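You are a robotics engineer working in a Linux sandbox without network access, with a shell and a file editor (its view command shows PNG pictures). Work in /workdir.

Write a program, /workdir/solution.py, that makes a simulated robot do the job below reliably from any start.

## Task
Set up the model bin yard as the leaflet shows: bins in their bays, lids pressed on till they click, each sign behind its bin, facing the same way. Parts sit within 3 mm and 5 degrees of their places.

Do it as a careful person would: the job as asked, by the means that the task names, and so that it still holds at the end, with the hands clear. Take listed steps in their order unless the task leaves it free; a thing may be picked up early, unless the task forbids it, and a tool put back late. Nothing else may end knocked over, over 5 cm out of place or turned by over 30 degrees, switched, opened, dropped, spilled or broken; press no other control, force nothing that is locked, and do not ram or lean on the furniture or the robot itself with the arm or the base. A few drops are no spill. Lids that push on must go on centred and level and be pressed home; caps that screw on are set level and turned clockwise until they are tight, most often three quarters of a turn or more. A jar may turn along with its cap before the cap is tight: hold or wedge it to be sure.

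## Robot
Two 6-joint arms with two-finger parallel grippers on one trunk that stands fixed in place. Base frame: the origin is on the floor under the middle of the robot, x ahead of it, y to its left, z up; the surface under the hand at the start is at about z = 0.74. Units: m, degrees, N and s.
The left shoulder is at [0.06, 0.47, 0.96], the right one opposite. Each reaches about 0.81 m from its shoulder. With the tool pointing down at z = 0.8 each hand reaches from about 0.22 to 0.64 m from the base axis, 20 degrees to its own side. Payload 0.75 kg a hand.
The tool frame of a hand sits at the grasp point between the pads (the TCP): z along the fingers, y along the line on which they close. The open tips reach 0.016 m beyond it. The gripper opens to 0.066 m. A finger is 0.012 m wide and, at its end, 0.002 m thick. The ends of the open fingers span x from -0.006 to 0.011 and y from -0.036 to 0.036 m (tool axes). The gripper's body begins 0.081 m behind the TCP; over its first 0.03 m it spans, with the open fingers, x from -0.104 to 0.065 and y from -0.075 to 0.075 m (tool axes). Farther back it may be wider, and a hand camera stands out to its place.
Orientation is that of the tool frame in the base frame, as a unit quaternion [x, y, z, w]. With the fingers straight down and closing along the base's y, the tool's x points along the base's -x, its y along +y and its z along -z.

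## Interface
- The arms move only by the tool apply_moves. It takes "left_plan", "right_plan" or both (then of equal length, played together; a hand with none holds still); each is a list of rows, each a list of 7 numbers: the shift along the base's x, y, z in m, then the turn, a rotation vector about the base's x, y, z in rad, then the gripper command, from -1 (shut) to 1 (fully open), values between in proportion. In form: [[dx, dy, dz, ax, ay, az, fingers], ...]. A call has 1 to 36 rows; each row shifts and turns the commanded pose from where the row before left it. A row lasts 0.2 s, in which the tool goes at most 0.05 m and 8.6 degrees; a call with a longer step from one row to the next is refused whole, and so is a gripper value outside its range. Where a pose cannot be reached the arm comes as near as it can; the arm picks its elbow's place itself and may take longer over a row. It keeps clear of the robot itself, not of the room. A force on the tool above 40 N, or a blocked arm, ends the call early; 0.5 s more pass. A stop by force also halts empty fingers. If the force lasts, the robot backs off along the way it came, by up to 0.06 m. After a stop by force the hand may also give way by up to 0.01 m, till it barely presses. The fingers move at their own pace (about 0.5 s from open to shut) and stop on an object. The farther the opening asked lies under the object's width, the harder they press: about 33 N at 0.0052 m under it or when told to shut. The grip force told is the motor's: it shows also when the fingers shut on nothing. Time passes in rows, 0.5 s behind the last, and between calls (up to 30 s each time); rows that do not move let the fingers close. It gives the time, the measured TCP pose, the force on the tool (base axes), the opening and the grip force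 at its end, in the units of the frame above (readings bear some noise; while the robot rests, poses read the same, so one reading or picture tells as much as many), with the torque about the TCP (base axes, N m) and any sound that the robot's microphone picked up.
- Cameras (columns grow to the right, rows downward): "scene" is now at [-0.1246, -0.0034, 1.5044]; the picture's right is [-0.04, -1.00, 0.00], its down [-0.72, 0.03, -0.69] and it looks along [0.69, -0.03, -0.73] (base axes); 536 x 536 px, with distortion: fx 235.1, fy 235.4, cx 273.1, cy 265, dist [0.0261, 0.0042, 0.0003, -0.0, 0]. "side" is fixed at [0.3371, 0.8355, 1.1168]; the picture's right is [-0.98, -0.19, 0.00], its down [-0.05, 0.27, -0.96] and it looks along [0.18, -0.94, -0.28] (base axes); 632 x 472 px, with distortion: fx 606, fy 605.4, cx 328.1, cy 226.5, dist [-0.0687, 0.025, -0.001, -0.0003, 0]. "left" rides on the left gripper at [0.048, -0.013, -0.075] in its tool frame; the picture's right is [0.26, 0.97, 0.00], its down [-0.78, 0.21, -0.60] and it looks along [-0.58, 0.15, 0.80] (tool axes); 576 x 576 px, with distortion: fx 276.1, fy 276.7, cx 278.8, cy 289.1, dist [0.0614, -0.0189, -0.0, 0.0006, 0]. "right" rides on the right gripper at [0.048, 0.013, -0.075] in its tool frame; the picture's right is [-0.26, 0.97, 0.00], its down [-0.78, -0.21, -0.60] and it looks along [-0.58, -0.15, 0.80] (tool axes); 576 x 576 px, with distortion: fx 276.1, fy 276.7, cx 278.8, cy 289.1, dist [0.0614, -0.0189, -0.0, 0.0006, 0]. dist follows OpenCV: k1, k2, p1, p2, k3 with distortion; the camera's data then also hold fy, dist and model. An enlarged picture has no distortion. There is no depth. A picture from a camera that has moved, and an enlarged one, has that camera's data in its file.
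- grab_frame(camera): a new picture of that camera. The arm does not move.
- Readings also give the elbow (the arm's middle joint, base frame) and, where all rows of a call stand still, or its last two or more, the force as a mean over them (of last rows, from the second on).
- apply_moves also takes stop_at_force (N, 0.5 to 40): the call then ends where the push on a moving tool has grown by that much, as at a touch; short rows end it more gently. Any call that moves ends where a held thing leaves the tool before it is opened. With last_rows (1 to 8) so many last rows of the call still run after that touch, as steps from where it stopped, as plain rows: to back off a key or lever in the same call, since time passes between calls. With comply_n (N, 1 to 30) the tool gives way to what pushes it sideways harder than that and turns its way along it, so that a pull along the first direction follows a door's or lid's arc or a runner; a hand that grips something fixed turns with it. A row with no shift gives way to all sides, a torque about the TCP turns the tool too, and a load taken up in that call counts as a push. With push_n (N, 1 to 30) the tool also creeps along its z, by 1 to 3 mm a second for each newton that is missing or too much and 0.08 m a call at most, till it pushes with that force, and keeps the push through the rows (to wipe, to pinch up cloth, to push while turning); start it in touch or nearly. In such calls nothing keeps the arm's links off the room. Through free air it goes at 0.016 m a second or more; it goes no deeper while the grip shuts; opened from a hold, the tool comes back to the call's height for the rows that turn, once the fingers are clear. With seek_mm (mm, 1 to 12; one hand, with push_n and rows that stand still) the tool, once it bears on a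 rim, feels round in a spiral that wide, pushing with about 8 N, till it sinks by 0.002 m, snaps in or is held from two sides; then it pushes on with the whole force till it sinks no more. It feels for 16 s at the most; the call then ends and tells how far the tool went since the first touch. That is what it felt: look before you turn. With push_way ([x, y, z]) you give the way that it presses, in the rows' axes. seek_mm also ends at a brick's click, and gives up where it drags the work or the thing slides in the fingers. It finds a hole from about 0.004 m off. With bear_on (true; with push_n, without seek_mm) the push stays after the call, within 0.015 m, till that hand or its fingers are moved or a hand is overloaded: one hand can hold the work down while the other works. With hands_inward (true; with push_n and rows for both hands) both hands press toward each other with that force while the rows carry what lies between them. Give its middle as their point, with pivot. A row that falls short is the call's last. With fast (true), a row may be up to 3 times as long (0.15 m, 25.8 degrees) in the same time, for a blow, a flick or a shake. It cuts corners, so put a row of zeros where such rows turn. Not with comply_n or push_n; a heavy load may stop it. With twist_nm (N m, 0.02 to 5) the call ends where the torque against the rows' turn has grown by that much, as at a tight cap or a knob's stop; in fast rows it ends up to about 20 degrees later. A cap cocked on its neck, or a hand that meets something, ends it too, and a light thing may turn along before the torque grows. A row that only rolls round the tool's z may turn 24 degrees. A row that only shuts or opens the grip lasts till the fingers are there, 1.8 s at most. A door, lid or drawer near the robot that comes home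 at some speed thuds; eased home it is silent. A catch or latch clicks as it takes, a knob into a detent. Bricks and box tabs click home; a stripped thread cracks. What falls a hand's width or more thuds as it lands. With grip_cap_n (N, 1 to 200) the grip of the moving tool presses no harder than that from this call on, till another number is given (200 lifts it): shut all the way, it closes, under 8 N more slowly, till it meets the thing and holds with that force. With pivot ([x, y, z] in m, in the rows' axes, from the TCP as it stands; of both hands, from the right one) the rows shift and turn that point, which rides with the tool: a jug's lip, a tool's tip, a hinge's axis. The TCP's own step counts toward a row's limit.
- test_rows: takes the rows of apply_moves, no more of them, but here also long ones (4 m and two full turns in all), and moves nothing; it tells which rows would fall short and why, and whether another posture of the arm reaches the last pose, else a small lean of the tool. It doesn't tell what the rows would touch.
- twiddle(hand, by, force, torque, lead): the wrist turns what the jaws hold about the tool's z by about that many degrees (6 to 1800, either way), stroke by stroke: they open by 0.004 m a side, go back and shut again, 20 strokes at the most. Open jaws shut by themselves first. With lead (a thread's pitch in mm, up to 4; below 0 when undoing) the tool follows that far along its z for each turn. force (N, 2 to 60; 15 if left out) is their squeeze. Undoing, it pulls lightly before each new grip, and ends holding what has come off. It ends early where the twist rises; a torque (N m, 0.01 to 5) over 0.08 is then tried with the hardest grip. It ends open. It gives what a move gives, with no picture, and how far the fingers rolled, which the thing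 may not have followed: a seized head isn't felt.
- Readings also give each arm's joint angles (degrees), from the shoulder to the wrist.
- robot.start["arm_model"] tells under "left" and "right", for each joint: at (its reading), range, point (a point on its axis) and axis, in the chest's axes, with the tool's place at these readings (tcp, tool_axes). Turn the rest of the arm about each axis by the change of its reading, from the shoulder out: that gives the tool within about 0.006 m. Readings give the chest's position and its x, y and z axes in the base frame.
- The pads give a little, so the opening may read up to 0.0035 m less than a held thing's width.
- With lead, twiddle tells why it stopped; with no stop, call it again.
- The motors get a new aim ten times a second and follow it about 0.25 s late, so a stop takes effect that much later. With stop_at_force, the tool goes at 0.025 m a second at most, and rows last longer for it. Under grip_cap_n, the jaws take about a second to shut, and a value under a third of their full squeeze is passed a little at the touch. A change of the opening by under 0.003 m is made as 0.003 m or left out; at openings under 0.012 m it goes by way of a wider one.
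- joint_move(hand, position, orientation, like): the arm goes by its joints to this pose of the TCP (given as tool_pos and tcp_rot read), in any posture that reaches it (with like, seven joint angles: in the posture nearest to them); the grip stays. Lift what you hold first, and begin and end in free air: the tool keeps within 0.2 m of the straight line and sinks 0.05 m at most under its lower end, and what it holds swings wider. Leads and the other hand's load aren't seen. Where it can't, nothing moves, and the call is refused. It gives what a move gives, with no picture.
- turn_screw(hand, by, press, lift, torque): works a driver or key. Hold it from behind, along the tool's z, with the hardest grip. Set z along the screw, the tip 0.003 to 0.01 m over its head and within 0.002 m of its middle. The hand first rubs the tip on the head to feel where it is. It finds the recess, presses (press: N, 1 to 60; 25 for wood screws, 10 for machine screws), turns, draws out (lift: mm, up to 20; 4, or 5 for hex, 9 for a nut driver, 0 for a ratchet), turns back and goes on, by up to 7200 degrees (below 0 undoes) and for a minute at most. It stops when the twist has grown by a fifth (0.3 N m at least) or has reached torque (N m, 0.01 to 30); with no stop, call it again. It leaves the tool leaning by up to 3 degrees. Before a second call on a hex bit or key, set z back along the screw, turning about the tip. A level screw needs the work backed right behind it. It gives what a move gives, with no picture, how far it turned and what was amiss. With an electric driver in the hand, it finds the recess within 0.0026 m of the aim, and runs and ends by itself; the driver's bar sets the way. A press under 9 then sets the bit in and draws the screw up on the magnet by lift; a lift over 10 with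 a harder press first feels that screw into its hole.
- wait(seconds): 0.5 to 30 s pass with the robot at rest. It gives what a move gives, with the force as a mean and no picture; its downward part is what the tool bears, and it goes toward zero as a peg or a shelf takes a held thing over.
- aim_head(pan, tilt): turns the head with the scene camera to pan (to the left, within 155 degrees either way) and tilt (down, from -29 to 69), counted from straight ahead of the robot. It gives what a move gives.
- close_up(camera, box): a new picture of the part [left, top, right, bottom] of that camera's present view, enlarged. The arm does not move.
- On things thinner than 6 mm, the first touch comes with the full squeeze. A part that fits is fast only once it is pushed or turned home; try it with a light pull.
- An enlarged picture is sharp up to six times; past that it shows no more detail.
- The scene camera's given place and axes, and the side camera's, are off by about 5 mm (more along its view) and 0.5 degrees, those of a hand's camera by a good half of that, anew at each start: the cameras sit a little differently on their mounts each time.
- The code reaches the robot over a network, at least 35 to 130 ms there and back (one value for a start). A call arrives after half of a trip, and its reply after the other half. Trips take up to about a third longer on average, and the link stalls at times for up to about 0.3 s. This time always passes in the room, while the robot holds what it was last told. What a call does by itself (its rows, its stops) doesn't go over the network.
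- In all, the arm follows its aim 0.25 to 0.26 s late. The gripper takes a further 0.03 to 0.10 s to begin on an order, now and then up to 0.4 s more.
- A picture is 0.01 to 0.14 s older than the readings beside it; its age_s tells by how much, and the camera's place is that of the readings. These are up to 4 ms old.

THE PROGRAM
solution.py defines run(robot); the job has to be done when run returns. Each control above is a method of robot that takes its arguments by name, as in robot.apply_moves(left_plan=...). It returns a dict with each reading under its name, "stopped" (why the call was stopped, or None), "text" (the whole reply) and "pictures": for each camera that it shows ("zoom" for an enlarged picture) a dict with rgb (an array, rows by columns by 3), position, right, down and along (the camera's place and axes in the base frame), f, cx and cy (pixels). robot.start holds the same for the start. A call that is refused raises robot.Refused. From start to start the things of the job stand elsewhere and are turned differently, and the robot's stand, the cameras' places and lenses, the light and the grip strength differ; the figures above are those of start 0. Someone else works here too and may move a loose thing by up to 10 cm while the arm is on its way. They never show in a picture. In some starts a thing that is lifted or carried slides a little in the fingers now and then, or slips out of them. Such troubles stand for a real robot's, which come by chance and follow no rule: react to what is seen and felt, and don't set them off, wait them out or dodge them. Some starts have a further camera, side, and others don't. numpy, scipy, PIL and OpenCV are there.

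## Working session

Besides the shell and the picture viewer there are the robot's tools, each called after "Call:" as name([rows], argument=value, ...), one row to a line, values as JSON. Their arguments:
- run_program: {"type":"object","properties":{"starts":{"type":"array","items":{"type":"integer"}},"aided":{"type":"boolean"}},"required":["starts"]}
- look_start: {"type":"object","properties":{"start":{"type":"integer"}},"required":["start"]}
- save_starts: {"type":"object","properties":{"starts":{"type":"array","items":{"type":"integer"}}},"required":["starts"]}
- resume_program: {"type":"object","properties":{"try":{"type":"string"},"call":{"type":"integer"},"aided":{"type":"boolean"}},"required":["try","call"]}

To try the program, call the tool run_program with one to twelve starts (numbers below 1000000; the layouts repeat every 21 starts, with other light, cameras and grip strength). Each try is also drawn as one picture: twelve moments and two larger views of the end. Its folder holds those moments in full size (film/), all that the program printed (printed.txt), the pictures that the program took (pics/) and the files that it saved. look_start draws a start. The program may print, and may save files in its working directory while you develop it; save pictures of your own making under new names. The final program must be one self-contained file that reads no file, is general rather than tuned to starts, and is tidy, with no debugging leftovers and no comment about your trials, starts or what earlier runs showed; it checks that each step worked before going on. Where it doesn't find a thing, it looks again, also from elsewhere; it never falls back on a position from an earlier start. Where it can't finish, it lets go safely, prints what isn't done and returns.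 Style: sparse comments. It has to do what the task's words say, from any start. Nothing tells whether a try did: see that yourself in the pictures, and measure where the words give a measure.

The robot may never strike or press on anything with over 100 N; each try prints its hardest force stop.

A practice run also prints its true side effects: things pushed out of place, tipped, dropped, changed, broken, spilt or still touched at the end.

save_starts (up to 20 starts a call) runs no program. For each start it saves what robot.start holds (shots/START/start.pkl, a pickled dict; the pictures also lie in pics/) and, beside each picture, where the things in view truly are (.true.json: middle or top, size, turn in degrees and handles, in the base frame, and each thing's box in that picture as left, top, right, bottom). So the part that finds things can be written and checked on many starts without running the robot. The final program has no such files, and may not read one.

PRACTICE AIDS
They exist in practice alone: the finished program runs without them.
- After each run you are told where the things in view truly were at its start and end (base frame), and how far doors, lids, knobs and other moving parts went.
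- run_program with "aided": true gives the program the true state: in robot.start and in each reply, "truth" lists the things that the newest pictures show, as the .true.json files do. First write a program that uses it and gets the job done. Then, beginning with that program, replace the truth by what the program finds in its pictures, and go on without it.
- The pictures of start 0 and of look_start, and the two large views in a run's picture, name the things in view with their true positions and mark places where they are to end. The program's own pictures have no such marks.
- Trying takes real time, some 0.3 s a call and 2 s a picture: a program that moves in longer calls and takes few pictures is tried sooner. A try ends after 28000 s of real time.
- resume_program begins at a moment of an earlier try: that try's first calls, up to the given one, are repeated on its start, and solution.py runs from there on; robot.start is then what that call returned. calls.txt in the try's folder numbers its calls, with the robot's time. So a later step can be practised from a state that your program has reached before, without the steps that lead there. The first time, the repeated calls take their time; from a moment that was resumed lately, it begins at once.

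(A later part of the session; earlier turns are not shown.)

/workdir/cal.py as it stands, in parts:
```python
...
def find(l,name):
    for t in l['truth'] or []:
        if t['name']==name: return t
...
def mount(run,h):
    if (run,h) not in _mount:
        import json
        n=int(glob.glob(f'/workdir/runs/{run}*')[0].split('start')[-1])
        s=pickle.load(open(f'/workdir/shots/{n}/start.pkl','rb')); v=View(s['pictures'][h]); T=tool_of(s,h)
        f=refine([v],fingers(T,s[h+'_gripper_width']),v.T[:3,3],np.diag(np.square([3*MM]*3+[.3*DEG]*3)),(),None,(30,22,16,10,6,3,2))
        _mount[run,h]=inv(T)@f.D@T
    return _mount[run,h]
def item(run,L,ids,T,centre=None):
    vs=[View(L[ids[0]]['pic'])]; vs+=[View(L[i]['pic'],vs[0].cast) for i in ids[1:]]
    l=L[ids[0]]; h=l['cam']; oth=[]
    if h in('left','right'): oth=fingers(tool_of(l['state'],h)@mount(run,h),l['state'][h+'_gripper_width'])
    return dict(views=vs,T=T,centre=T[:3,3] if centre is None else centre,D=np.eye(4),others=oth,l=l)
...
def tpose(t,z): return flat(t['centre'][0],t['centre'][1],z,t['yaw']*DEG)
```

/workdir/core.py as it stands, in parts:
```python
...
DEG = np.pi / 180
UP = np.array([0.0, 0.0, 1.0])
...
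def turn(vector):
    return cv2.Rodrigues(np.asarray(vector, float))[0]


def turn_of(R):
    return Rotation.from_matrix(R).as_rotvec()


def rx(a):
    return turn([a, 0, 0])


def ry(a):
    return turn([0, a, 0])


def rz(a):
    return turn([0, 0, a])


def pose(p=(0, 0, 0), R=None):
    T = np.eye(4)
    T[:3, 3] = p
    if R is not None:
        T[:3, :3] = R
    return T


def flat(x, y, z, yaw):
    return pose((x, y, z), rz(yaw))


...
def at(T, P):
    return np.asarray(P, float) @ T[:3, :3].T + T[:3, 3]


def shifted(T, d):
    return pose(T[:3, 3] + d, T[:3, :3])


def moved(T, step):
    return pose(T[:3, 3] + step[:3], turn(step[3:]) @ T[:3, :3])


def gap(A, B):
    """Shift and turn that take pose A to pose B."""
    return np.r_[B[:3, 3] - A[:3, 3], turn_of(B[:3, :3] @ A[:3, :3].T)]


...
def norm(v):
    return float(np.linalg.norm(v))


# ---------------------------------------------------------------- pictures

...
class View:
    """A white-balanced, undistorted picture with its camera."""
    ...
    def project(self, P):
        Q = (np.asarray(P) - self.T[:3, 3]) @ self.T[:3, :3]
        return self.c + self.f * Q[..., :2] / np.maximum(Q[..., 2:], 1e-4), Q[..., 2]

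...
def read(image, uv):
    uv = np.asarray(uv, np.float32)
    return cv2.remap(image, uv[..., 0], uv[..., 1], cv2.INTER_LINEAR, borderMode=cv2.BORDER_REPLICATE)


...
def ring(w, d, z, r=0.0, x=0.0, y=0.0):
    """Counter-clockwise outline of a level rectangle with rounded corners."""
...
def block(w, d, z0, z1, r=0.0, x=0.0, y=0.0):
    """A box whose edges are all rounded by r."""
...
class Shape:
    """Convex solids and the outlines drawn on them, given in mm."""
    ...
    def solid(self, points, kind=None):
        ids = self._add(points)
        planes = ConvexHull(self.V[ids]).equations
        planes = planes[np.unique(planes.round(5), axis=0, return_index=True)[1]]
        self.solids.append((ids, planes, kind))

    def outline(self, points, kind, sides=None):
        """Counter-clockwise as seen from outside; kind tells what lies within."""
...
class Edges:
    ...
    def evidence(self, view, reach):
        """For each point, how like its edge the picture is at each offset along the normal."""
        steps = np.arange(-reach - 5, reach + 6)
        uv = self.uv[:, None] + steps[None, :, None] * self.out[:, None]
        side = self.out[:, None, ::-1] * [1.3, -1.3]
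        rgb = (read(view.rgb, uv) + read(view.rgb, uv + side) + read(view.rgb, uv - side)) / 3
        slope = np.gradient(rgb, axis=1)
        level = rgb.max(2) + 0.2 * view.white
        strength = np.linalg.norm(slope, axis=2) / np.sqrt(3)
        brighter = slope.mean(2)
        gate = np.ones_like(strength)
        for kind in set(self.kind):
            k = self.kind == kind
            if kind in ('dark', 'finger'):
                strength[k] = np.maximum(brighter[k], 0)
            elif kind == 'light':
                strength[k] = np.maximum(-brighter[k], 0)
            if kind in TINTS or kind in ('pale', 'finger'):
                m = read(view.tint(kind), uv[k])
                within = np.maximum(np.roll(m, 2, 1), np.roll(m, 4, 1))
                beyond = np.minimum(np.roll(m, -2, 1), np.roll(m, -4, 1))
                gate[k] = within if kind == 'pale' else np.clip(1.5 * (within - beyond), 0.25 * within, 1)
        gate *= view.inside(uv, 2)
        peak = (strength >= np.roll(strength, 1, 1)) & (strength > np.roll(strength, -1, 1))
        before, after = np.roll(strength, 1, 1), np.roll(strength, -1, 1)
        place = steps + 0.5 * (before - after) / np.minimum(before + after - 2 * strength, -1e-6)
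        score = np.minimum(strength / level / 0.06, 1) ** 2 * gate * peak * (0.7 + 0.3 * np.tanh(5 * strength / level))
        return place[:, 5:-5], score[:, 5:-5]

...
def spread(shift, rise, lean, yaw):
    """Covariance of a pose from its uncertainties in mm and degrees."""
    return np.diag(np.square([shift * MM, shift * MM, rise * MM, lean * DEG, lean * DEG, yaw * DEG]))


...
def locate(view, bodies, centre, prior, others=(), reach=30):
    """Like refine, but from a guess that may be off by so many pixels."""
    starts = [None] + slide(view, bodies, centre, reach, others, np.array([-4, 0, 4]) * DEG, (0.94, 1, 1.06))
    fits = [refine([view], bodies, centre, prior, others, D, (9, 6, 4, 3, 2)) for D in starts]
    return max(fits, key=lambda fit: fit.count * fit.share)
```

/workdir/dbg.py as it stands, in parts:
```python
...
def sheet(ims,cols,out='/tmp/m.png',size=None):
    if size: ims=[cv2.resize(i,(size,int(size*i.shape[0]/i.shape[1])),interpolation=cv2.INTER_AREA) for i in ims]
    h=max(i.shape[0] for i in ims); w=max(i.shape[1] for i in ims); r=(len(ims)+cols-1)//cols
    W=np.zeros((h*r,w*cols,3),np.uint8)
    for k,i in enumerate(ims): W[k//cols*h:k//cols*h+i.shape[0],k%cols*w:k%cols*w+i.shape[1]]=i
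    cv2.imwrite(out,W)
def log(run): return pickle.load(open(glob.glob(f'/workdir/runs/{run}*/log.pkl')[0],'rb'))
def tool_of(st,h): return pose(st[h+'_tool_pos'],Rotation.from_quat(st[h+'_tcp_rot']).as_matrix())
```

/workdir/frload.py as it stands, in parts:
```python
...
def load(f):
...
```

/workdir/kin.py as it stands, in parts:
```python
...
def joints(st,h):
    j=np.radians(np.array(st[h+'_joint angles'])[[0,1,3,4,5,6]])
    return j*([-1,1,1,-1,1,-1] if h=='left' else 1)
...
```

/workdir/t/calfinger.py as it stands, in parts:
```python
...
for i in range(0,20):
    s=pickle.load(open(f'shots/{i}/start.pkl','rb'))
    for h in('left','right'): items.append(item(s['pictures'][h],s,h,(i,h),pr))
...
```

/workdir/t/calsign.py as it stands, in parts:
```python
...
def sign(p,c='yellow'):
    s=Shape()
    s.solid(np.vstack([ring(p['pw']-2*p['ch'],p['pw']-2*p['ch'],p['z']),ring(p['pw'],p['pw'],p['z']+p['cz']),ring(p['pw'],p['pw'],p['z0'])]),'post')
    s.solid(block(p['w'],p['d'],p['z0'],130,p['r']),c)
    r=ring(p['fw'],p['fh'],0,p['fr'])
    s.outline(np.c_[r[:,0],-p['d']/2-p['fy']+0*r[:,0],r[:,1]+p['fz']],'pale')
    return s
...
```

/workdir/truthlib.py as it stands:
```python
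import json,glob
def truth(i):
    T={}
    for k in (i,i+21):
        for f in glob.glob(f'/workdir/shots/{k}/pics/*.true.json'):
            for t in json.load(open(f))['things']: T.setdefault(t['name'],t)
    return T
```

```bash
cd /workdir && cat > /tmp/l.py <<'E'
from dbg import *
from truthlib import truth
SH={'left':np.array([.06,.47,.96]),'right':np.array([.06,-.47,.96])}
def best(h,p,yaw,tm,sm):
    b=9
    for t in np.linspace(-tm,tm,7)*DEG:
        for s in np.linspace(-sm,sm,5)*DEG:
            z=rz(yaw)@rx(t)@ry(s)@[0,0,1]; b=min(b,norm(p+z*.2-SH[h]))
    return b
for i in range(21):
    T=truth(i); out=[]
    for c in('blue','yellow','red','green'):
        t=T.get(c+' model bin')
        if not t: out.append('   -  '); continue
        p=np.r_[t['centre'][:2],.815]; y=t['yaw']*DEG
        out.append('%s %.0f/%.0f/%.0f/%.0f'%(c[0],*[1000*best('left',p,y,*a) for a in((20,0),(35,0),(35,10))],1000*best('left',p,y+np.pi/2,35,0)))
    b=T['bin yard base']; B=flat(*b['centre'],b['yaw']*DEG)
    w=[min(best(h,at(B,[x,.058,.017]),b['yaw']*DEG+np.pi/2,30,0) for x in(-.14,.14)) for h in SH]
    print(i,' | '.join(out),'base',b['centre'][:2],b['yaw'],np.round(w,2),b['foot_top_z'][0])
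E
./py /tmp/l.py
```

```text
0 b 529/484/475/575 | y 465/457/423/375 | r 581/555/526/537 | g 448/417/391/426 base [0.506, -0.038] 4.0 [0.51 0.51] 0.74
1 b 534/487/483/591 | y 490/478/444/410 | r 622/607/574/545 | g 496/470/441/455 base [0.558, -0.085] -87.0 [0.63 0.59] 0.74
2 b 495/454/438/517 | y 406/374/348/389 | r 559/539/508/498 | g 442/400/385/469 base [0.499, 0.061] -32.0 [0.35 0.74] 0.74
3 b 546/504/489/567 | y 470/451/419/406 | r 588/561/533/549 | g 488/444/431/518 base [0.602, -0.091] -93.0 [0.69 0.6 ] 0.74
4 b 529/488/472/549 | y 452/433/401/392 | r 593/573/542/532 | g 475/433/419/503 base [0.558, -0.04] 57.0 [0.64 0.41] 0.74
5 b 533/489/477/563 | y 512/511/476/404 | r 595/577/545/525 | g 538/538/503/426 base [0.499, -0.047] -49.0 [0.44 0.67] 0.74
6 b 543/504/485/550 | y 474/462/428/395 | r 559/517/502/583 | g 472/426/418/517 base [0.522, -0.011] -160.0 [0.67 0.41] 0.74
7 b 572/555/523/501 | y 479/472/437/388 | r 593/586/551/497 | g 466/422/411/506 base [0.501, -0.001] 161.0 [0.49 0.53] 0.74
8 b 585/558/530/547 | y 548/548/513/431 | r 638/608/582/609 | g 525/480/470/564 base [0.529, -0.143] 20.0 [0.68 0.37] 0.74
9 b 543/501/486/566 | y 468/450/418/402 | r 606/587/555/540 | g 516/487/460/486 base [0.568, -0.036] -88.0 [0.62 0.61] 0.74
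10 b 556/538/506/487 | y 470/460/426/384 | r 590/565/536/543 | g 489/450/432/500 base [0.608, -0.088] -101.0 [0.73 0.58] 0.74
11 b 527/488/469/533 | y 445/421/391/399 | r 591/567/537/541 | g 487/447/429/500 base [0.518, -0.029] -21.0 [0.44 0.63] 0.74
12 b 555/510/502/600 | y 487/484/449/385 | r 553/507/499/601 | g 474/428/422/531 base [0.493, -0.067] -163.0 [0.7  0.35] 0.74
13 b 522/483/464/530 | y 441/417/387/393 | r 584/554/527/552 | g 468/420/420/537 base [0.512, 0.038] -5.0 [0.42 0.63] 0.74
14 b 555/516/497/564 | y 474/450/420/424 | r 623/598/569/575 | g 521/484/463/523 base [0.508, -0.114] 160.0 [0.59 0.43] 0.74
15 b 544/500/487/573 | y 474/444/417/444 | r 606/589/557/536 | g 479/434/423/518 base [0.515, -0.037] -99.0 [0.62 0.51] 0.74
16 b 519/478/462/537 | y 470/470/435/363 | r 562/562/527/445 | g 389/357/331/372 base [0.528, 0.046] -168.0 [0.58 0.48] 0.74
17 b 549/541/507/456 | y 427/402/372/388 | r 620/620/585/503 | g 475/437/417/484 base [0.521, -0.055] -8.0 [0.49 0.56] 0.74
18 b 503/460/447/534 | y 427/398/371/400 | r 548/528/497/487 | g 439/395/384/478 base [0.559, 0.053] -81.0 [0.55 0.66] 0.74
19 b 542/498/488/582 | y 476/465/431/392 | r 605/591/558/525 | g 467/421/414/518 base [0.574, -0.051] -90.0 [0.64 0.6 ] 0.74
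20 b 539/503/481/531 | y 444/424/392/386 | r 586/565/534/527 | g 471/429/414/496 base [0.593, -0.043] -95.0 [0.67 0.6 ] 0.74
```

```bash
cd /workdir && cat > /tmp/l.py <<'E'
from dbg import *
ims=[]
for i in (0,3,4,6,7,8,12,14,16,17,2,13):
    s=pickle.load(open(f'shots/{i}/start.pkl','rb')); v=View(s['pictures']['scene'])
    X,Y=np.meshgrid(np.arange(.85,.05,-.0025),np.arange(.6,-.6,-.0025),indexing='ij')
    uv,_=v.project(np.stack([X,Y,0*X+.74],-1)); im=np.clip(read(v.rgb,uv)[...,::-1]*230/v.white,0,255).astype(np.uint8).copy()
    for x in(.2,.3,.4): r=int((.85-x)/.0025); im[r,::4]=(255,0,255)
    im[::4,240]=(255,0,255); cv2.putText(im,str(i),(5,20),0,.7,(0,0,255),2); ims.append(im)
sheet(ims,4)
E
./py /tmp/l.py
```

```text
(no output)
```

View /tmp/m.png

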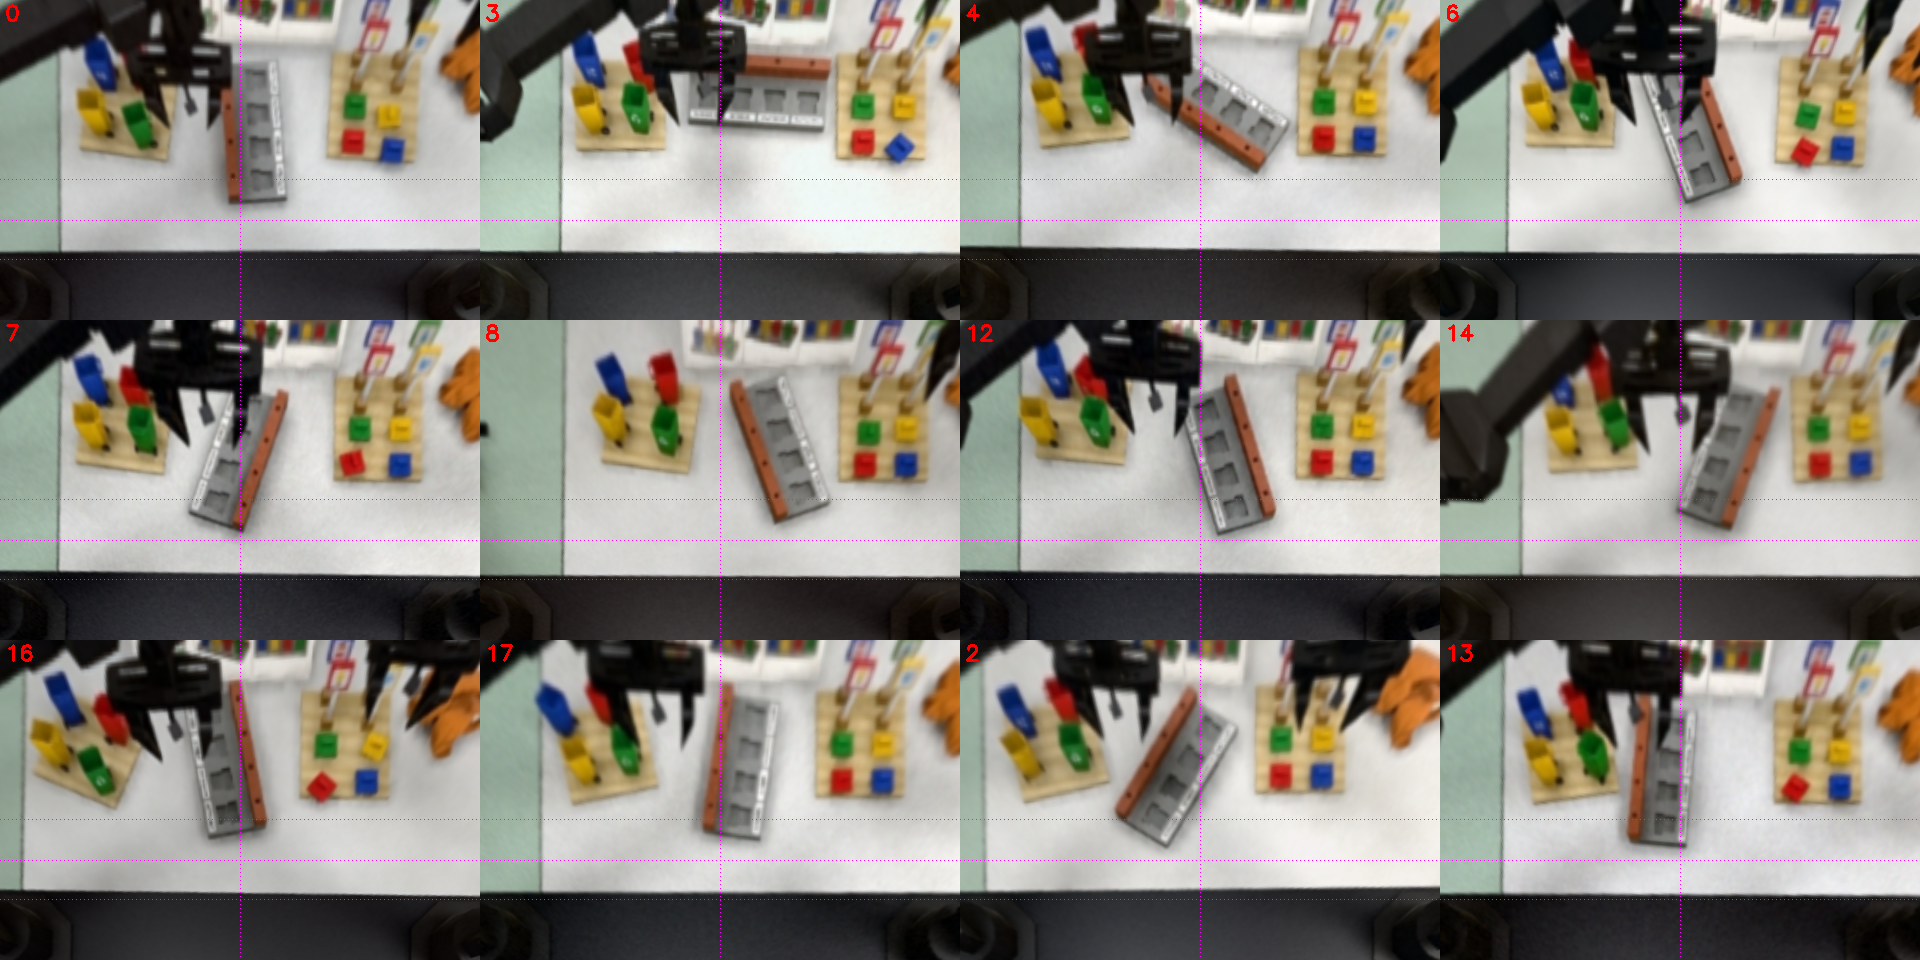

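```bash
cd /workdir && cat > src/d_parts.py <<'E'


# ---------------------------------------------------------------- the parts of the model

# Each part has its origin under its middle, x to the right and y to the back, as the leaflet shows it.
COLUMNS = {'blue': -123, 'yellow': -41, 'red': 41, 'green': 123}
SLAB, WALL, WALL_Y = 18, 40, 58


def base_shape():
    shape = Shape()
    shape.solid(block(336, 144, 0, SLAB), 'dark')
    shape.outline(ring(336, 144, SLAB), 'plain', sides=(1, 2, 3))
    shape.solid(block(336, 28, SLAB, WALL, y=WALL_Y), 'brown')
    shape.outline(ring(336, 28, WALL, y=WALL_Y), 'plain')
    half = [(21.25, -40.4), (21.25, -10), (26.8, -10), (26.8, 11.8)]
    bay = half + [(-x, y) for x, y in half[::-1]]
    for column in COLUMNS.values():
        shape.outline([(column + x, y, SLAB) for x, y in bay], 'dark')
        shape.outline(ring(74, 16, SLAB + 0.4, 0, column, -58), 'light')
        shape.outline(ring(10.7, 10.7, WALL, 0, column, WALL_Y), 'dark')
    return shape


def bin_shape(colour):
    shape = Shape()
    shape.solid(np.vstack([ring(40, 42, 0, 4), ring(50, 52, 75.5, 4.5), ring(49, 51, 76, 4)]), colour)
    shape.outline(ring(45, 47, 76, 2.7), 'plain')
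    shape.solid(block(33.5, 3.4, 68, 71.4, y=32), colour)
    angles = np.linspace(0, 2 * np.pi, 14, endpoint=False)
    for side in (1, -1):
        shape.solid([(side * x, 19 + 10 * np.cos(a), 10 + 10 * np.sin(a)) for x in (21.4, 25.7) for a in angles], 'black')
    return shape


def lid_shape(colour):
    shape = Shape()
    shape.solid(block(44, 46, 0, 4))
    shape.solid(block(53, 55, 4, 12, 1.8), colour)
    shape.solid(block(30, 12, 10, 24, 2), colour)
    shape.outline(ring(52, 54, 11.5), 'plain')
    shape.outline(ring(29, 11, 23.5), 'plain')
    return shape


def sign_shape(colour):
    shape = Shape()
    shape.solid(np.vstack([ring(7.6, 7.6, 0), ring(10, 10, 1.6), ring(10, 10, 84)]), 'plain')
    shape.solid(block(46, 12, 84, 130, 1.1), colour)
    shape.outline([(x, -6.15, 107 + y) for x, y, _ in ring(37.1, 37.1, 0, 2.5)], 'pale')
    return shape


def finger_shape(side):
    shape = Shape()
    corners = [(8.6, 0, 16.6), (8.6, 1.6, 16.6), (-1.2, -0.1, 16.4), (-26.1, 6.6, -55), (22, 4, -55),
               (19.4, 22.8, -35), (-10, 22.8, -35)]
    shape.solid(np.array(corners) * [1, side, 1], 'black')
    shape.solid(block(54, 66, -95, -27, 12, x=5, y=side * 39))
    return shape


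FINGERS = {side: finger_shape(side) for side in (1, -1)}


def fingers_at(tool, width):
    return [(shape, tool @ pose((0, side * width / 2, 0))) for side, shape in FINGERS.items()]
E
sed -i "s/'finger'/'black'/g" src/b_vision.py src/c_fit.py cal.py
cat > src/e_arm.py <<'E'


# ---------------------------------------------------------------- arms

UPPER, FOREARM, HAND = np.array([0.06, 0, 0.3]), 0.3, 0.1997
LIMITS = np.array([[-150, 150], [-100, 66], [22, 172], [-165, 165], [12, 120], [-168, 168]]) * DEG
# how far each joint's aim runs ahead before the joint follows
PLAY = np.array([0.2, 0.6, 0.25, 0.2, 0.2, 0.2]) * DEG


def tool_turn(heading, tilt=0.0):
    """Fingers down, the camera looking along the heading, the tips swung that way by the tilt."""
    return rz(heading) @ ry(np.pi - tilt)


class Arm:
    def __init__(self, robot, side):
        self.robot, self.side = robot, side
        self.shoulder = np.array([0.06, 0.47 if side == 'left' else -0.47, 0.9601])
        self.fingers = 1.0
        self.slack = np.zeros(6)
        self.note(robot.start)

    def note(self, reply):
        self.reply = reply
        self.reading = pose(reply[self.side + '_tool_pos'], Rotation.from_quat(reply[self.side + '_tcp_rot']).as_matrix())
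        self.q = self.solve(self.reading)
        self.width = reply[self.side + '_gripper_width']
        self.force = np.array(reply[self.side + '_ft_force'])

    def forward(self, q):
        R = rz(q[0]) @ ry(q[1])
        elbow = self.shoulder + R @ UPPER
        R = R @ ry(q[2])
        wrist = elbow + FOREARM * R[:, 2]
        R = R @ rz(q[3]) @ ry(q[4]) @ rz(q[5])
        return pose(wrist + HAND * R[:, 2], R)

    def solve(self, T):
        x, y, z = T[:3, 3] - HAND * T[:3, 2] - self.shoulder
        a = norm(UPPER)
        bend = np.arccos(np.clip((x * x + y * y + z * z - a * a - FOREARM ** 2) / (2 * a * FOREARM), -1, 1))
        rise = np.arctan2(np.hypot(x, y), z) - np.arctan2(FOREARM * np.sin(bend), a + FOREARM * np.cos(bend))
        crank = np.arctan2(UPPER[0], UPPER[2])
        swing = np.arctan2(y, x)
        W = (rz(swing) @ ry(rise + bend)).T @ T[:3, :3]
        return np.array([swing, rise - crank, bend + crank, np.arctan2(W[1, 2], W[0, 2]),
                         np.arccos(np.clip(W[2, 2], -1, 1)), np.arctan2(W[2, 1], -W[2, 0])])

    def jacobian(self, q):
        T = self.forward(q)
        return np.array([gap(T, self.forward(q + d)) for d in np.eye(6) * 1e-5]).T / 1e-5

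    def margin(self, T):
        """How far the joints would be from their limits."""
        q = self.solve(T)
        return np.minimum(q - LIMITS[:, 0], LIMITS[:, 1] - q).min()

    def send(self, steps, **options):
        before, aimed = self.q, self.reading
        for first in range(0, len(steps), 36):
            rows = [[*map(float, step), self.fingers] for step in steps[first:first + 36]]
            self.note(self.robot.apply_moves(**{self.side + '_plan': rows}, **options))
            if self.reply['stopped']:
                break
        last = before
        for step in steps:
            aimed = moved(aimed, step)
            q = self.solve(aimed)
            if len(steps) > 4:
                self.slack = np.clip(self.slack + q - last, -PLAY, PLAY)
            last = q
        if len(steps) <= 4:
            self.slack = np.clip(self.slack + last - self.q, -PLAY, PLAY)
        return not self.reply['stopped']

    def route(self, A, B, stride=0.025, swing=6 * DEG):
        """Poses on a straight line from A to B, turning the way that the joints allow."""
        qa, qb = self.solve(A), self.solve(B)
        n = int(max(norm(B[:3, 3] - A[:3, 3]) / stride, 1.3 * np.abs(qb - qa)[3:].max() / swing, norm(gap(A, B)[3:]) / swing)) + 1
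        poses = []
        for t in np.arange(1, n + 1) / n:
            R = self.forward(qa + t * (qb - qa))[:3, :3]
            along = turn(t * turn_of(B[:3, :3] @ A[:3, :3].T)) @ A[:3, :3]
            axis = (1 - t) * A[:3, 2] + t * B[:3, 2]
            R = along if norm(gap(A, B)[3:]) < 0.5 else turn(np.cross(R[:, 2], axis / norm(axis))) @ R
            poses.append(pose(A[:3, 3] + t * (B[:3, 3] - A[:3, 3]), R))
        return poses

    def travel(self, goals, stride=0.025, **options):
        poses = [self.reading]
        for goal in goals:
            poses += self.route(poses[-1], goal, stride)
        steps = []
        for A, B in zip(poses, poses[1:]):
            n = int(norm(gap(A, B)[3:]) / (8 * DEG)) + 1
            steps += [gap(A, B) / n] * n
        return self.send(steps, **options)

    def nudge(self, goal, rows=1, **options):
        """A short move that first takes up the play of the joints."""
        wanted = self.solve(goal) - self.q
        weight = np.tanh(wanted / (0.15 * DEG))
        lead = 0.8 * (weight * PLAY - np.abs(weight) * self.slack)
        step = gap(self.reading, self.forward(self.q + wanted + lead))
        rows = max(rows, int(max(norm(step[:3]) / 0.02, norm(step[3:]) / (5 * DEG))) + 1)
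        return self.send([step / rows] * rows, **options)

    def grip(self, width, force=None):
        self.fingers = float(np.clip(width / 0.033 - 1, -1, 1))
        self.send([np.zeros(6)], **({'grip_cap_n': force} if force else {}))
E
cat > solution.py <<'E'
import sys; sys.path.insert(0,'/workdir')
from core import *
import pickle
def run(robot):
    rng=np.random.default_rng(1); log=[]; sv=[]
    arms={h:Arm(robot,h) for h in('left','right')}
    park=lambda a: a.travel([pose((.33,a.shoulder[1]*1.06,1.0),tool_turn(0))],.04)
    for a in arms.values(): park(a)
    sc=robot.grab_frame(camera='scene'); truth=sc['truth']
    b=[t for t in truth if t['name']=='bin yard base'][0]; c=np.array(b['centre'])
    for h,a in arms.items():
        n=0
        while n<22:
            P=np.array([rng.uniform(.28,.6),np.sign(a.shoulder[1])*rng.uniform(-.12,.3),rng.uniform(.9,.96)])
            az=np.arctan2(*(c-P)[1::-1])+rng.uniform(-1.2,1.2) if norm((c-P)[:2])>.12 else rng.uniform(-2,2)
            T=pose(P,tool_turn(az,rng.uniform(-.2,.5)))
            if a.margin(T)<0 or min(a.margin(x) for x in a.route(a.reading,T))<0: continue
            a.travel([T],.04); n+=1
            for k in range(1 if n%4 else 3):
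                if k: a.travel([moved(a.reading,np.r_[rng.normal(size=2)*.01,.0,rng.normal(size=3)*.03])])
                p=robot.grab_frame(camera=h)['pictures'][h]
                log.append(dict(cam=h,pic=p,truth=truth,tag=k,slack=a.slack.copy(),state={k:v for k,v in a.reply.items() if k not in('pictures','text','truth')}))
        for trial in range(18):
            T=pose((rng.uniform(.3,.4),np.sign(a.shoulder[1])*rng.uniform(.05,.3),.86),tool_turn(0,rng.uniform(0,.4)))
            a.travel([shifted(T,.05*UP),T],.04); errs=[gap(T,a.reading)]
            for k in range(6):
                if norm(errs[-1][:2])<.0005 and abs(errs[-1][2])<.001: break
                a.nudge(T); errs.append(gap(T,a.reading))
            A=a.reading; G=shifted(A,-.004*UP); mode=trial%3
            if mode==0: a.nudge(G)
            elif mode==1: a.nudge(G,4)
            else: a.send([np.r_[0,0,-.004,0,0,0]])
            sv.append((h,mode,np.array(errs),gap(G,a.reading)))
        a.travel([shifted(a.reading,.1*UP)]); park(a)
    pickle.dump(log,open('log.pkl','wb')); pickle.dump(sv,open('sv.pkl','wb'))
E
./py -c "
from dbg import *
class R: start=pickle.load(open('shots/0/start.pkl','rb'))
for h in('left','right'):
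    a=Arm(R,h); print(a.q/DEG,gap(a.forward(a.q),a.reading), R.start[h+'_tcp_rot'],R.start['pictures'][h]['right'],R.start['pictures'][h]['position'])
"
```

```text
[-53.718  24.732  71.527   0.107  84.659 -53.5  ] [-0. -0. -0. -0. -0.  0.] [0.002, 1.0, 0.007, -0.004] [-0.252  0.968  0.016] [0.293 0.073 1.05 ]
[33.147  0.154 83.58  -0.01  97.092 32.916] [ 0.  0.  0. -0.  0. -0.] [-0.002, 1.0, -0.004, -0.006] [ 0.252  0.968 -0.011] [ 0.311 -0.261  1.168]
```

Call:
run_program(starts=[0,5], aided=true)

```text
start 0: the program ran to its end; ended at 465 s after 365 calls; force stops 0; side effects: none; picture: runs/009_start0/film.png
truly, at the start (base frame, m): bin yard base middle [0.506, -0.038, 0.76], turned 4.0 degrees; blue model bin middle [0.633, 0.317, 0.786], turned -90.0 degrees; apple core sign middle [0.682, -0.295, 0.815], turned -93.0 degrees; yellow model bin middle [0.52, 0.329, 0.786], turned -178.0 degrees; cracked cup sign middle [0.616, -0.391, 0.815], turned -93.0 degrees; red model bin middle [0.633, 0.233, 0.786], turned -163.0 degrees; light bulb sign middle [0.622, -0.292, 0.815], turned -93.0 degrees; green model bin middle [0.49, 0.226, 0.786], turned -162.0 degrees; bottle sign middle [0.676, -0.395, 0.815], turned -93.0 degrees; blue bin lid middle [0.457, -0.38, 0.76], turned -97.0 degrees; yellow bin lid middle [0.541, -0.371, 0.76], turned 2.0 degrees; red bin lid middle [0.479, -0.283, 0.76], turned -93.0 degrees; green bin lid middle [0.565, -0.288, 0.76], turned -93.0 degrees; model bin board middle [0.566, 0.27, 0.744], turned -98.0 degrees; lid and sign board middle [0.574, -0.339, 0.755], turned -93.0 degrees
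truly, at the end (base frame, m): bin yard base middle [0.506, -0.038, 0.76], turned 4.0 degrees; blue model bin middle [0.633, 0.317, 0.786], turned -90.0 degrees; apple core sign middle [0.682, -0.295, 0.815], turned -93.0 degrees; yellow model bin middle [0.52, 0.329, 0.786], turned -178.0 degrees; cracked cup sign middle [0.616, -0.391, 0.815], turned -93.0 degrees; red model bin middle [0.633, 0.233, 0.786], turned -163.0 degrees; light bulb sign middle [0.622, -0.292, 0.815], turned -93.0 degrees; green model bin middle [0.49, 0.226, 0.786], turned -162.0 degrees; bottle sign middle [0.676, -0.395, 0.815], turned -93.0 degrees; blue bin lid middle [0.457, -0.38, 0.76], turned -97.0 degrees; yellow bin lid middle [0.541, -0.371, 0.76], turned 2.0 degrees; red bin lid middle [0.479, -0.283, 0.76], turned -93.0 degrees; green bin lid middle [0.565, -0.288, 0.76], turned -93.0 degrees; green two-by-four brick middle [0.451, 0.7, 0.752], turned 91.0 degrees; blue two-by-two brick middle [0.511, 0.683, 0.752], turned -92.0 degrees; lid and sign board middle [0.574, -0.339, 0.755], turned -93.0 degrees

start 5: the program ran to its end; ended at 487 s after 391 calls; force stops 0; side effects: none; picture: runs/009_start5/film.png
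truly, at the start (base frame, m): bin yard base middle [0.499, -0.047, 0.76], turned -49.0 degrees; blue model bin middle [0.642, 0.351, 0.786], turned -123.0 degrees; apple core sign middle [0.69, -0.302, 0.815], turned -90.0 degrees; yellow model bin middle [0.556, 0.325, 0.786], turned 173.0 degrees; cracked cup sign middle [0.63, -0.402, 0.815], turned -90.0 degrees; red model bin middle [0.636, 0.234, 0.786], turned 6.0 degrees; light bulb sign middle [0.63, -0.302, 0.815], turned -90.0 degrees; green model bin middle [0.532, 0.209, 0.786], turned 157.0 degrees; bottle sign middle [0.69, -0.402, 0.815], turned -90.0 degrees; blue bin lid middle [0.487, -0.402, 0.76], turned -90.0 degrees; yellow bin lid middle [0.582, -0.387, 0.76], turned -7.0 degrees; red bin lid middle [0.487, -0.302, 0.76], turned -90.0 degrees; green bin lid middle [0.574, -0.302, 0.76], turned -90.0 degrees; model bin board middle [0.581, 0.284, 0.744], turned -89.0 degrees; lid and sign board middle [0.585, -0.352, 0.755], turned -90.0 degrees
truly, at the end (base frame, m): bin yard base middle [0.499, -0.047, 0.76], turned -49.0 degrees; blue model bin middle [0.642, 0.351, 0.786], turned -123.0 degrees; apple core sign middle [0.69, -0.302, 0.815], turned -90.0 degrees; yellow model bin middle [0.556, 0.325, 0.786], turned 173.0 degrees; cracked cup sign middle [0.63, -0.402, 0.815], turned -90.0 degrees; red model bin middle [0.636, 0.234, 0.786], turned 6.0 degrees; light bulb sign middle [0.63, -0.302, 0.815], turned -90.0 degrees; green model bin middle [0.532, 0.209, 0.786], turned 157.0 degrees; bottle sign middle [0.69, -0.402, 0.815], turned -90.0 degrees; blue bin lid middle [0.487, -0.402, 0.76], turned -90.0 degrees; yellow bin lid middle [0.582, -0.387, 0.76], turned -7.0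 degrees; red bin lid middle [0.487, -0.302, 0.76], turned -90.0 degrees; green bin lid middle [0.574, -0.302, 0.76], turned -90.0 degrees; green two-by-four brick middle [0.451, 0.7, 0.752], turned 91.0 degrees; blue two-by-two brick middle [0.511, 0.683, 0.752], turned -92.0 degrees; lid and sign board middle [0.585, -0.352, 0.755], turned -90.0 degrees
```

```bash
cd /workdir && cat > t/err.py <<'E'
from cal import *
BASE=base_shape()
out=[]
for run in ('009_start0','009_start5'):
    L=log(run); sv=pickle.load(open(f'runs/{run}/sv.pkl','rb'))
    print(L[0]['pic']['right'].tolist() if hasattr(L[0]['pic']['right'],'tolist') else L[0]['pic']['right'],list(L[0]['pic']['position']))
    for h in('left','right'):
        S=[s for s in sv if s[0]==h]
        print(h,'first',np.abs([s[2][0][:3]*1000 for s in S]).mean(0),'n',[len(s[2])-1 for s in S],'last',np.sqrt(np.mean([(s[2][-1][:3]*1000)**2 for s in S],0)))
        for m in range(3): print('   mode',m,'mean',np.mean([s[3][:3]*1000 for s in S if s[1]==m],0),'sd',np.std([s[3][:3]*1000 for s in S if s[1]==m],0))
    for i,l in enumerate(L):
        t=find(l,'bin yard base'); it=item(run,L,(i,),tpose(t,.74)); v=it['views'][0]
        pr=np.diag(np.square([10*MM]*3+[4*DEG]*3)); cam=v.T[:3,3]
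        f=locate(v,[(BASE,it['T'])],it['centre'],spread(20,20,5,5),it['others'],36)
        tool=tool_of(l['state'],l['cam']); M=mount(run,l['cam'])
        true=inv(f.D)@tool@M
        out.append(dict(run=run,h=l['cam'],share=f.share,n=f.count,tool=tool,true=true,tag=l['tag'],slack=l['slack'],B=it['T'],tau=np.r_[l['state'][l['cam']+'_ft_force'],l['state'][l['cam']+'_ft_torque']]))
pickle.dump(out,open('/tmp/err.pkl','wb'))
for o in out[:34]+out[64:76]: print(o['h'],o['tag'],'%.2f %d'%(o['share'],o['n']),(gap(o['tool'],o['true'])/[MM,MM,MM,DEG,DEG,DEG]).round(1))
E
time ./py t/err.py
```

```text
[0.0383, 0.9992, -0.005] [np.float64(0.3867), np.float64(0.2844), np.float64(0.9826)]
left first [1.238 1.316 2.261] n [2, 6, 6, 1, 6, 3, 1, 1, 6, 3, 6, 6, 5, 4, 1, 4, 3, 6] last [0.526 0.608 0.662]
   mode 0 mean [ 0.25  -0.55   1.833] sd [0.846 0.814 2.   ]
   mode 1 mean [ 0.667 -0.1    1.567] sd [0.624 0.759 1.602]
   mode 2 mean [ 0.667 -1.067  3.433] sd [0.525 0.314 0.994]
right first [1.151 1.321 4.294] n [6, 1, 6, 6, 1, 6, 5, 6, 6, 6, 6, 5, 6, 1, 6, 6, 1, 6] last [0.811 0.45  0.604]
   mode 0 mean [0.767 0.717 2.533] sd [0.856 0.799 1.42 ]
   mode 1 mean [-0.017  0.4    0.017] sd [0.811 0.99  1.145]
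   mode 2 mean [0.333 0.45  4.2  ] sd [0.111 0.538 0.231]
[0.0608, 0.9982, -0.005] [np.float64(0.3893), np.float64(0.2858), np.float64(0.9801)]
left first [1.365 1.827 2.744] n [5, 6, 6, 6, 5, 3, 1, 6, 3, 5, 5, 4, 5, 5, 5, 6, 6, 6] last [0.591 0.41  0.677]
   mode 0 mean [ 0.7   -0.85   2.417] sd [0.841 1.05  0.994]
   mode 1 mean [ 0.9   -1.117  2.717] sd [0.755 0.811 0.815]
   mode 2 mean [ 0.933 -1.3    4.333] sd [0.687 0.606 0.205]
right first [1.449 1.485 4.411] n [6, 6, 6, 5, 6, 5, 6, 6, 6, 6, 1, 4, 6, 1, 6, 6, 6, 5] last [0.478 0.744 0.811]
   mode 0 mean [1.    0.7   2.233] sd [0.683 0.597 0.936]
   mode 1 mean [0.    0.233 1.15 ] sd [1.065 0.912 1.991]
   mode 2 mean [1.017 1.05  3.7  ] sd [0.524 0.496 1.145]
left 0 0.00 0 [-2.8 -1.3  0.4  0.1  0.2 -0. ]
left 0 0.76 375 [12.5 18.4 -0.5  0.5 -0.6 -1.3]
left 0 0.94 383 [-2.1  2.4 -4.4  4.1 -0.3  0.9]
left 0 0.97 800 [ 0.1  0.7 -5.   3.6 -1.2  1.2]
left 1 0.97 809 [-0.1  0.6 -5.1  3.7 -1.1  1.3]
left 2 0.96 828 [ 0.5 -0.  -5.1  3.8 -1.2  1.6]
left 0 0.96 524 [ 2.5 -1.6  1.2  2.1 -2.3  0.8]
left 0 0.67 249 [-19.   -8.8   8.2   1.7  -3.8   0.7]
left 0 0.91 451 [ 2.1  2.4  0.1  2.6 -2.   0.1]
left 0 0.76 160 [-3.2 -0.7  1.   2.9 -1.7  0.5]
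left 1 0.66 139 [-17.3  -2.2   0.8   2.9  -2.1   0.7]
left 2 0.69 151 [ 7.1  0.2 -0.7  2.3  2.  -1. ]
left 0 0.96 442 [-0.1  1.7 -1.2  3.7 -1.4  1. ]
left 0 0.96 567 [ 2.4 -3.1  2.7  1.6 -2.5  0.6]
left 0 0.99 588 [ 1.5 -0.8 -1.5  3.3 -1.4  2.1]
left 0 0.97 348 [ 1.5 -0.2  0.7  2.6 -2.3  0.5]
left 1 0.97 365 [ 1.3 -0.3  0.4  2.7 -2.2  0.5]
left 2 0.98 354 [ 1.3 -0.   0.9  2.6 -2.1  0.4]
left 0 1.00 689 [ 0.7 -4.8  2.1  1.1 -2.6  1. ]
left 0 0.98 488 [ 0.8  0.9 -1.2  3.5 -1.7  1.4]
left 0 0.99 240 [-1.7  2.5  2.   3.2 -1.   0.3]
left 0 0.85 224 [-5.9  3.4 -4.1  3.1  0.4 -0.6]
left 1 0.87 218 [-6.7  3.6 -3.9  3.2  0.7 -0.7]
left 2 0.87 215 [-6.3  4.9 -3.1  3.2  0.7 -0.9]
left 0 0.97 578 [ 1.  -0.6 -1.9  3.2 -1.2  1.8]
left 0 0.95 325 [-3.8  3.3 -5.5  3.8 -0.5 -0.1]
left 0 0.98 458 [ 2.5  0.9  2.8  3.5 -2.3  1.1]
left 0 0.96 445 [-2.8  2.  -5.1  3.2 -0.7  0. ]
left 1 0.96 454 [-3.   2.  -5.2  3.2 -0.7 -0. ]
left 2 0.97 515 [-3.2  1.9 -5.   3.1 -0.7 -0.1]
left 0 0.94 155 [-6.2  2.   3.8  3.1 -1.2  0.6]
left 0 0.96 222 [ 0.2  1.1  0.5  4.1 -1.   1.5]
right 0 0.55 252 [ 7.2 17.9 -1.2 -3.7  1.2 -1.1]
right 0 0.58 346 [-16.    0.3   1.9   0.8  -1.4  -1. ]
left 0 0.90 70 [15.1 -7.2 -8.   2.5  3.  -2.4]
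left 0 0.91 447 [ 1.2  0.5  1.7  2.3 -1.6 -0.4]
left 0 0.89 283 [-0.2  2.9 -0.8  3.  -0.5 -0.3]
left 0 0.90 695 [-0.8  0.8 -3.4  2.3 -1.2 -0.2]
left 1 0.89 678 [-0.7  1.  -3.4  2.4 -1.1 -0. ]
left 2 0.86 673 [-0.7  0.8 -3.   2.4 -1.2  0.2]
left 0 0.95 473 [ 0.5 -0.8  0.8  1.5 -1.8 -0.4]
left 0 0.97 400 [ 1.7 -3.3  3.3  0.7 -2.  -0.8]
left 0 0.96 372 [ 1.2  1.6  0.4  1.9 -1.6 -0.9]
left 0 0.96 413 [ 0.6 -1.1  0.1  2.1 -2.  -0.4]
left 1 0.95 421 [ 0.5 -1.4  0.1  2.1 -2.  -0.4]
left 2 0.97 426 [ 0.3 -1.4 -0.3  2.1 -2.  -0.4]
real	0m32.907s
user	0m32.829s
sys	0m0.369s
```

```bash
cd /workdir && cat > t/err2.py <<'E'
from cal import *
out=pickle.load(open('/tmp/err.pkl','rb'))
class R: start=pickle.load(open('shots/0/start.pkl','rb'))
U=np.array([MM]*3+[DEG]*3)
def feats(a,o,kind):
    q=a.solve(o['tool']); J=a.jacobian(q); cols=[J]
    T=o['tool']
    if 'g' in kind:
        g=np.array([np.sin(q[1]+.2)*.3+np.sin(q[1]+q[2])*.2,np.sin(q[1]+q[2]),-J[2,4]*5,-J[2,3]*5]); cols.append(J[:,[1,2,4,3]]*g)
    if 's' in kind: cols.append(J*(o['slack']/PLAY))
    if 't' in kind: cols.append(np.block([[T[:3,:3]*.2,np.zeros((3,3))],[np.zeros((3,3)),T[:3,:3]]]))
    if 'b' in kind: cols.append(np.block([[np.eye(3)*.2,-np.cross(np.eye(3),T[:3,3]-a.shoulder+[0,0,.15]).T*-1],[np.zeros((3,3)),np.eye(3)]]))
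    return np.hstack(cols)
for run in('009_start0','009_start5'):
  for h in('left','right'):
    a=Arm(R,h); O=[o for o in out if o['run']==run and o['h']==h and o['share']>.88 and o['n']>280]
    Y=np.array([gap(o['tool'],o['true']) for o in O])
    print(run,h,len(O),'raw mean',Y.mean(0)/U,'sd',Y.std(0)/U)
    for kind in('','g','s','t','b','gt','gtb'):
        X=np.array([feats(a,o,kind) for o in O]); W=np.array([1/MM]*3+[1/(.25*DEG)]*3)
        G=np.array([np.c_[[1,0,0,0,0,0],[0,1,0,0,0,0],np.r_[np.cross(UP,o['tool'][:3,3]-o['B'][:3,3]),UP]]*[.03,.03,.2] for o in O]); X=np.concatenate([X,G],2)
        A=(X*W[:,None]).reshape(-1,X.shape[2]); y=(Y*W).ravel()
        x=np.linalg.solve(A.T@A+np.eye(A.shape[1])/(2*DEG)**2,A.T@y); r=Y-X@x
        print('   %4s'%kind,(np.sqrt((r**2).mean(0))/U).round(2),(x/DEG).round(1) if len(kind)<2 else '')
E
./py t/err2.py
```

```text
009_start0 left 20 raw mean [ 0.153  0.366 -1.768  3.048 -1.519  0.801] sd [1.981 1.913 2.936 0.758 0.712 0.625]
        [0.54 0.73 0.83 0.19 0.17 0.14] [-1.2 -0.1  0.1  3.9  0.2 -2.9  3.1 -4.   1.3]
      g [0.38 0.63 0.76 0.19 0.11 0.17] [-1.1 -0.4  1.3  3.8  0.2 -2.8  0.9 -1.3  0.4  0.5  3.2 -4.3  1.5]
      s [0.51 0.71 0.83 0.19 0.15 0.14] [-1.1 -0.1  0.1  3.9  0.2 -2.9  0.   0.   0.  -0.  -0.  -0.   3.2 -4.2  1.4]
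      t [0.37 0.56 0.74 0.12 0.08 0.05] [-1.1  0.1  0.3  3.7 -0.1 -1.3 -0.1 -0.1 -0.7 -0.1  0.2 -1.3  2.9 -3.8  1.4]
      b [0.27 0.47 0.77 0.15 0.09 0.06] [-0.4 -0.   0.6  3.7 -0.4 -2.5 -0.2 -1.   1.5  0.3  0.1 -0.4 -0.  -0.1  0.5]
     gt [0.3  0.43 0.76 0.12 0.08 0.05] 
    gtb [0.27 0.37 0.63 0.12 0.08 0.05] 
009_start0 right 16 raw mean [ 0.069  1.121  2.069  0.144 -0.987 -1.236] sd [0.635 0.954 1.323 0.682 0.326 0.347]
        [0.43 0.62 0.99 0.27 0.11 0.07] [ 0.5 -0.5  0.5 -1.  -0.8  2.1 -0.1 -0.4  0.9]
      g [0.51 0.61 0.95 0.22 0.09 0.08] [ 0.5 -0.1 -0.3 -1.  -0.8  2.1 -0.8  0.6  0.7  0.4 -0.5 -0.7  0.9]
      s [0.4  0.57 0.97 0.25 0.1  0.07] [ 0.5 -0.5  0.5 -1.  -0.8  2.1  0.  -0.  -0.1 -0.1 -0.1  0.   0.  -0.3  0.9]
      t [0.24 0.36 0.96 0.08 0.09 0.05] [ 0.5 -0.6  0.4 -1.1 -0.8  1.1  0.1  0.3  0.3 -0.   0.3  1.1 -0.4 -0.9  1.7]
      b [0.4  0.51 0.27 0.1  0.06 0.05] [ 0.4 -1.   0.3 -1.4 -0.8  2.2 -0.4 -0.5 -0.  -0.2  0.8  0.4 -0.1 -0.1  0.1]
     gt [0.23 0.3  0.94 0.08 0.09 0.05] 
    gtb [0.19 0.19 0.21 0.04 0.04 0.03] 
009_start5 left 18 raw mean [-0.153 -0.009 -0.348  1.985 -1.454 -0.481] sd [1.182 1.839 1.97  0.529 0.483 0.305]
        [0.7  0.94 0.81 0.14 0.13 0.09] [-1.   0.1 -0.3  2.7  0.2 -1.3  0.1 -0.4  0.5]
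      g [0.51 0.78 0.78 0.15 0.09 0.14] [-0.9  0.2  0.2  2.7  0.3 -1.2 -0.  -0.6  0.5  0.5  0.1 -0.4  0.6]
      s [0.54 0.81 0.78 0.14 0.1  0.1 ] [-0.9  0.2 -0.5  2.7  0.3 -1.2  0.   0.   0.1 -0.1  0.  -0.1 -0.3  0.1  0.7]
      t [0.27 0.39 0.74 0.09 0.14 0.06] [-0.9  0.2 -0.2  2.7  0.1 -0.6  0.2 -0.2 -0.5 -0.1  0.  -0.6  1.2 -1.5  0.3]
      b [0.43 0.91 0.56 0.09 0.1  0.04] [-0.4  0.1 -0.2  2.4 -0.1 -1.1 -0.3  0.3  0.8  0.5  0.  -0.4 -0.   0.1 -0.1]
     gt [0.28 0.4  0.72 0.09 0.12 0.06] 
    gtb [0.24 0.37 0.43 0.06 0.06 0.04] 
009_start5 right 27 raw mean [-0.533  0.696  0.88   0.978 -0.456 -2.819] sd [1.078 1.226 0.512 0.452 0.318 0.312]
        [0.58 0.73 0.4  0.13 0.1  0.04] [-0.  -0.5  0.7  0.1 -1.2  2.5 -2.  -1.4 -1.6]
      g [0.57 0.7  0.31 0.13 0.11 0.04] [-0.  -0.8  0.8  0.1 -1.3  2.6  0.6  0.  -0.   0.1 -1.3 -0.8 -1.5]
      s [0.54 0.64 0.41 0.13 0.1  0.06] [-0.  -0.5  0.7  0.1 -1.2  2.5  0.  -0.  -0.  -0.   0.   0.  -1.8 -1.2 -1.6]
      t [0.26 0.27 0.34 0.07 0.08 0.04] [-0.1 -0.4  0.7  0.1 -1.3  1.3  0.   0.3 -0.3  0.1 -0.1  1.3 -2.2 -1.8 -0.7]
      b [0.58 0.67 0.28 0.12 0.12 0.05] [-0.1 -0.1  0.7  0.  -1.4  2.5 -0.8  0.4  0.4  0.2 -0.1 -0.1 -0.1  0.1 -0.5]
     gt [0.26 0.27 0.32 0.08 0.08 0.04] 
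    gtb [0.25 0.23 0.27 0.07 0.08 0.04] 
```

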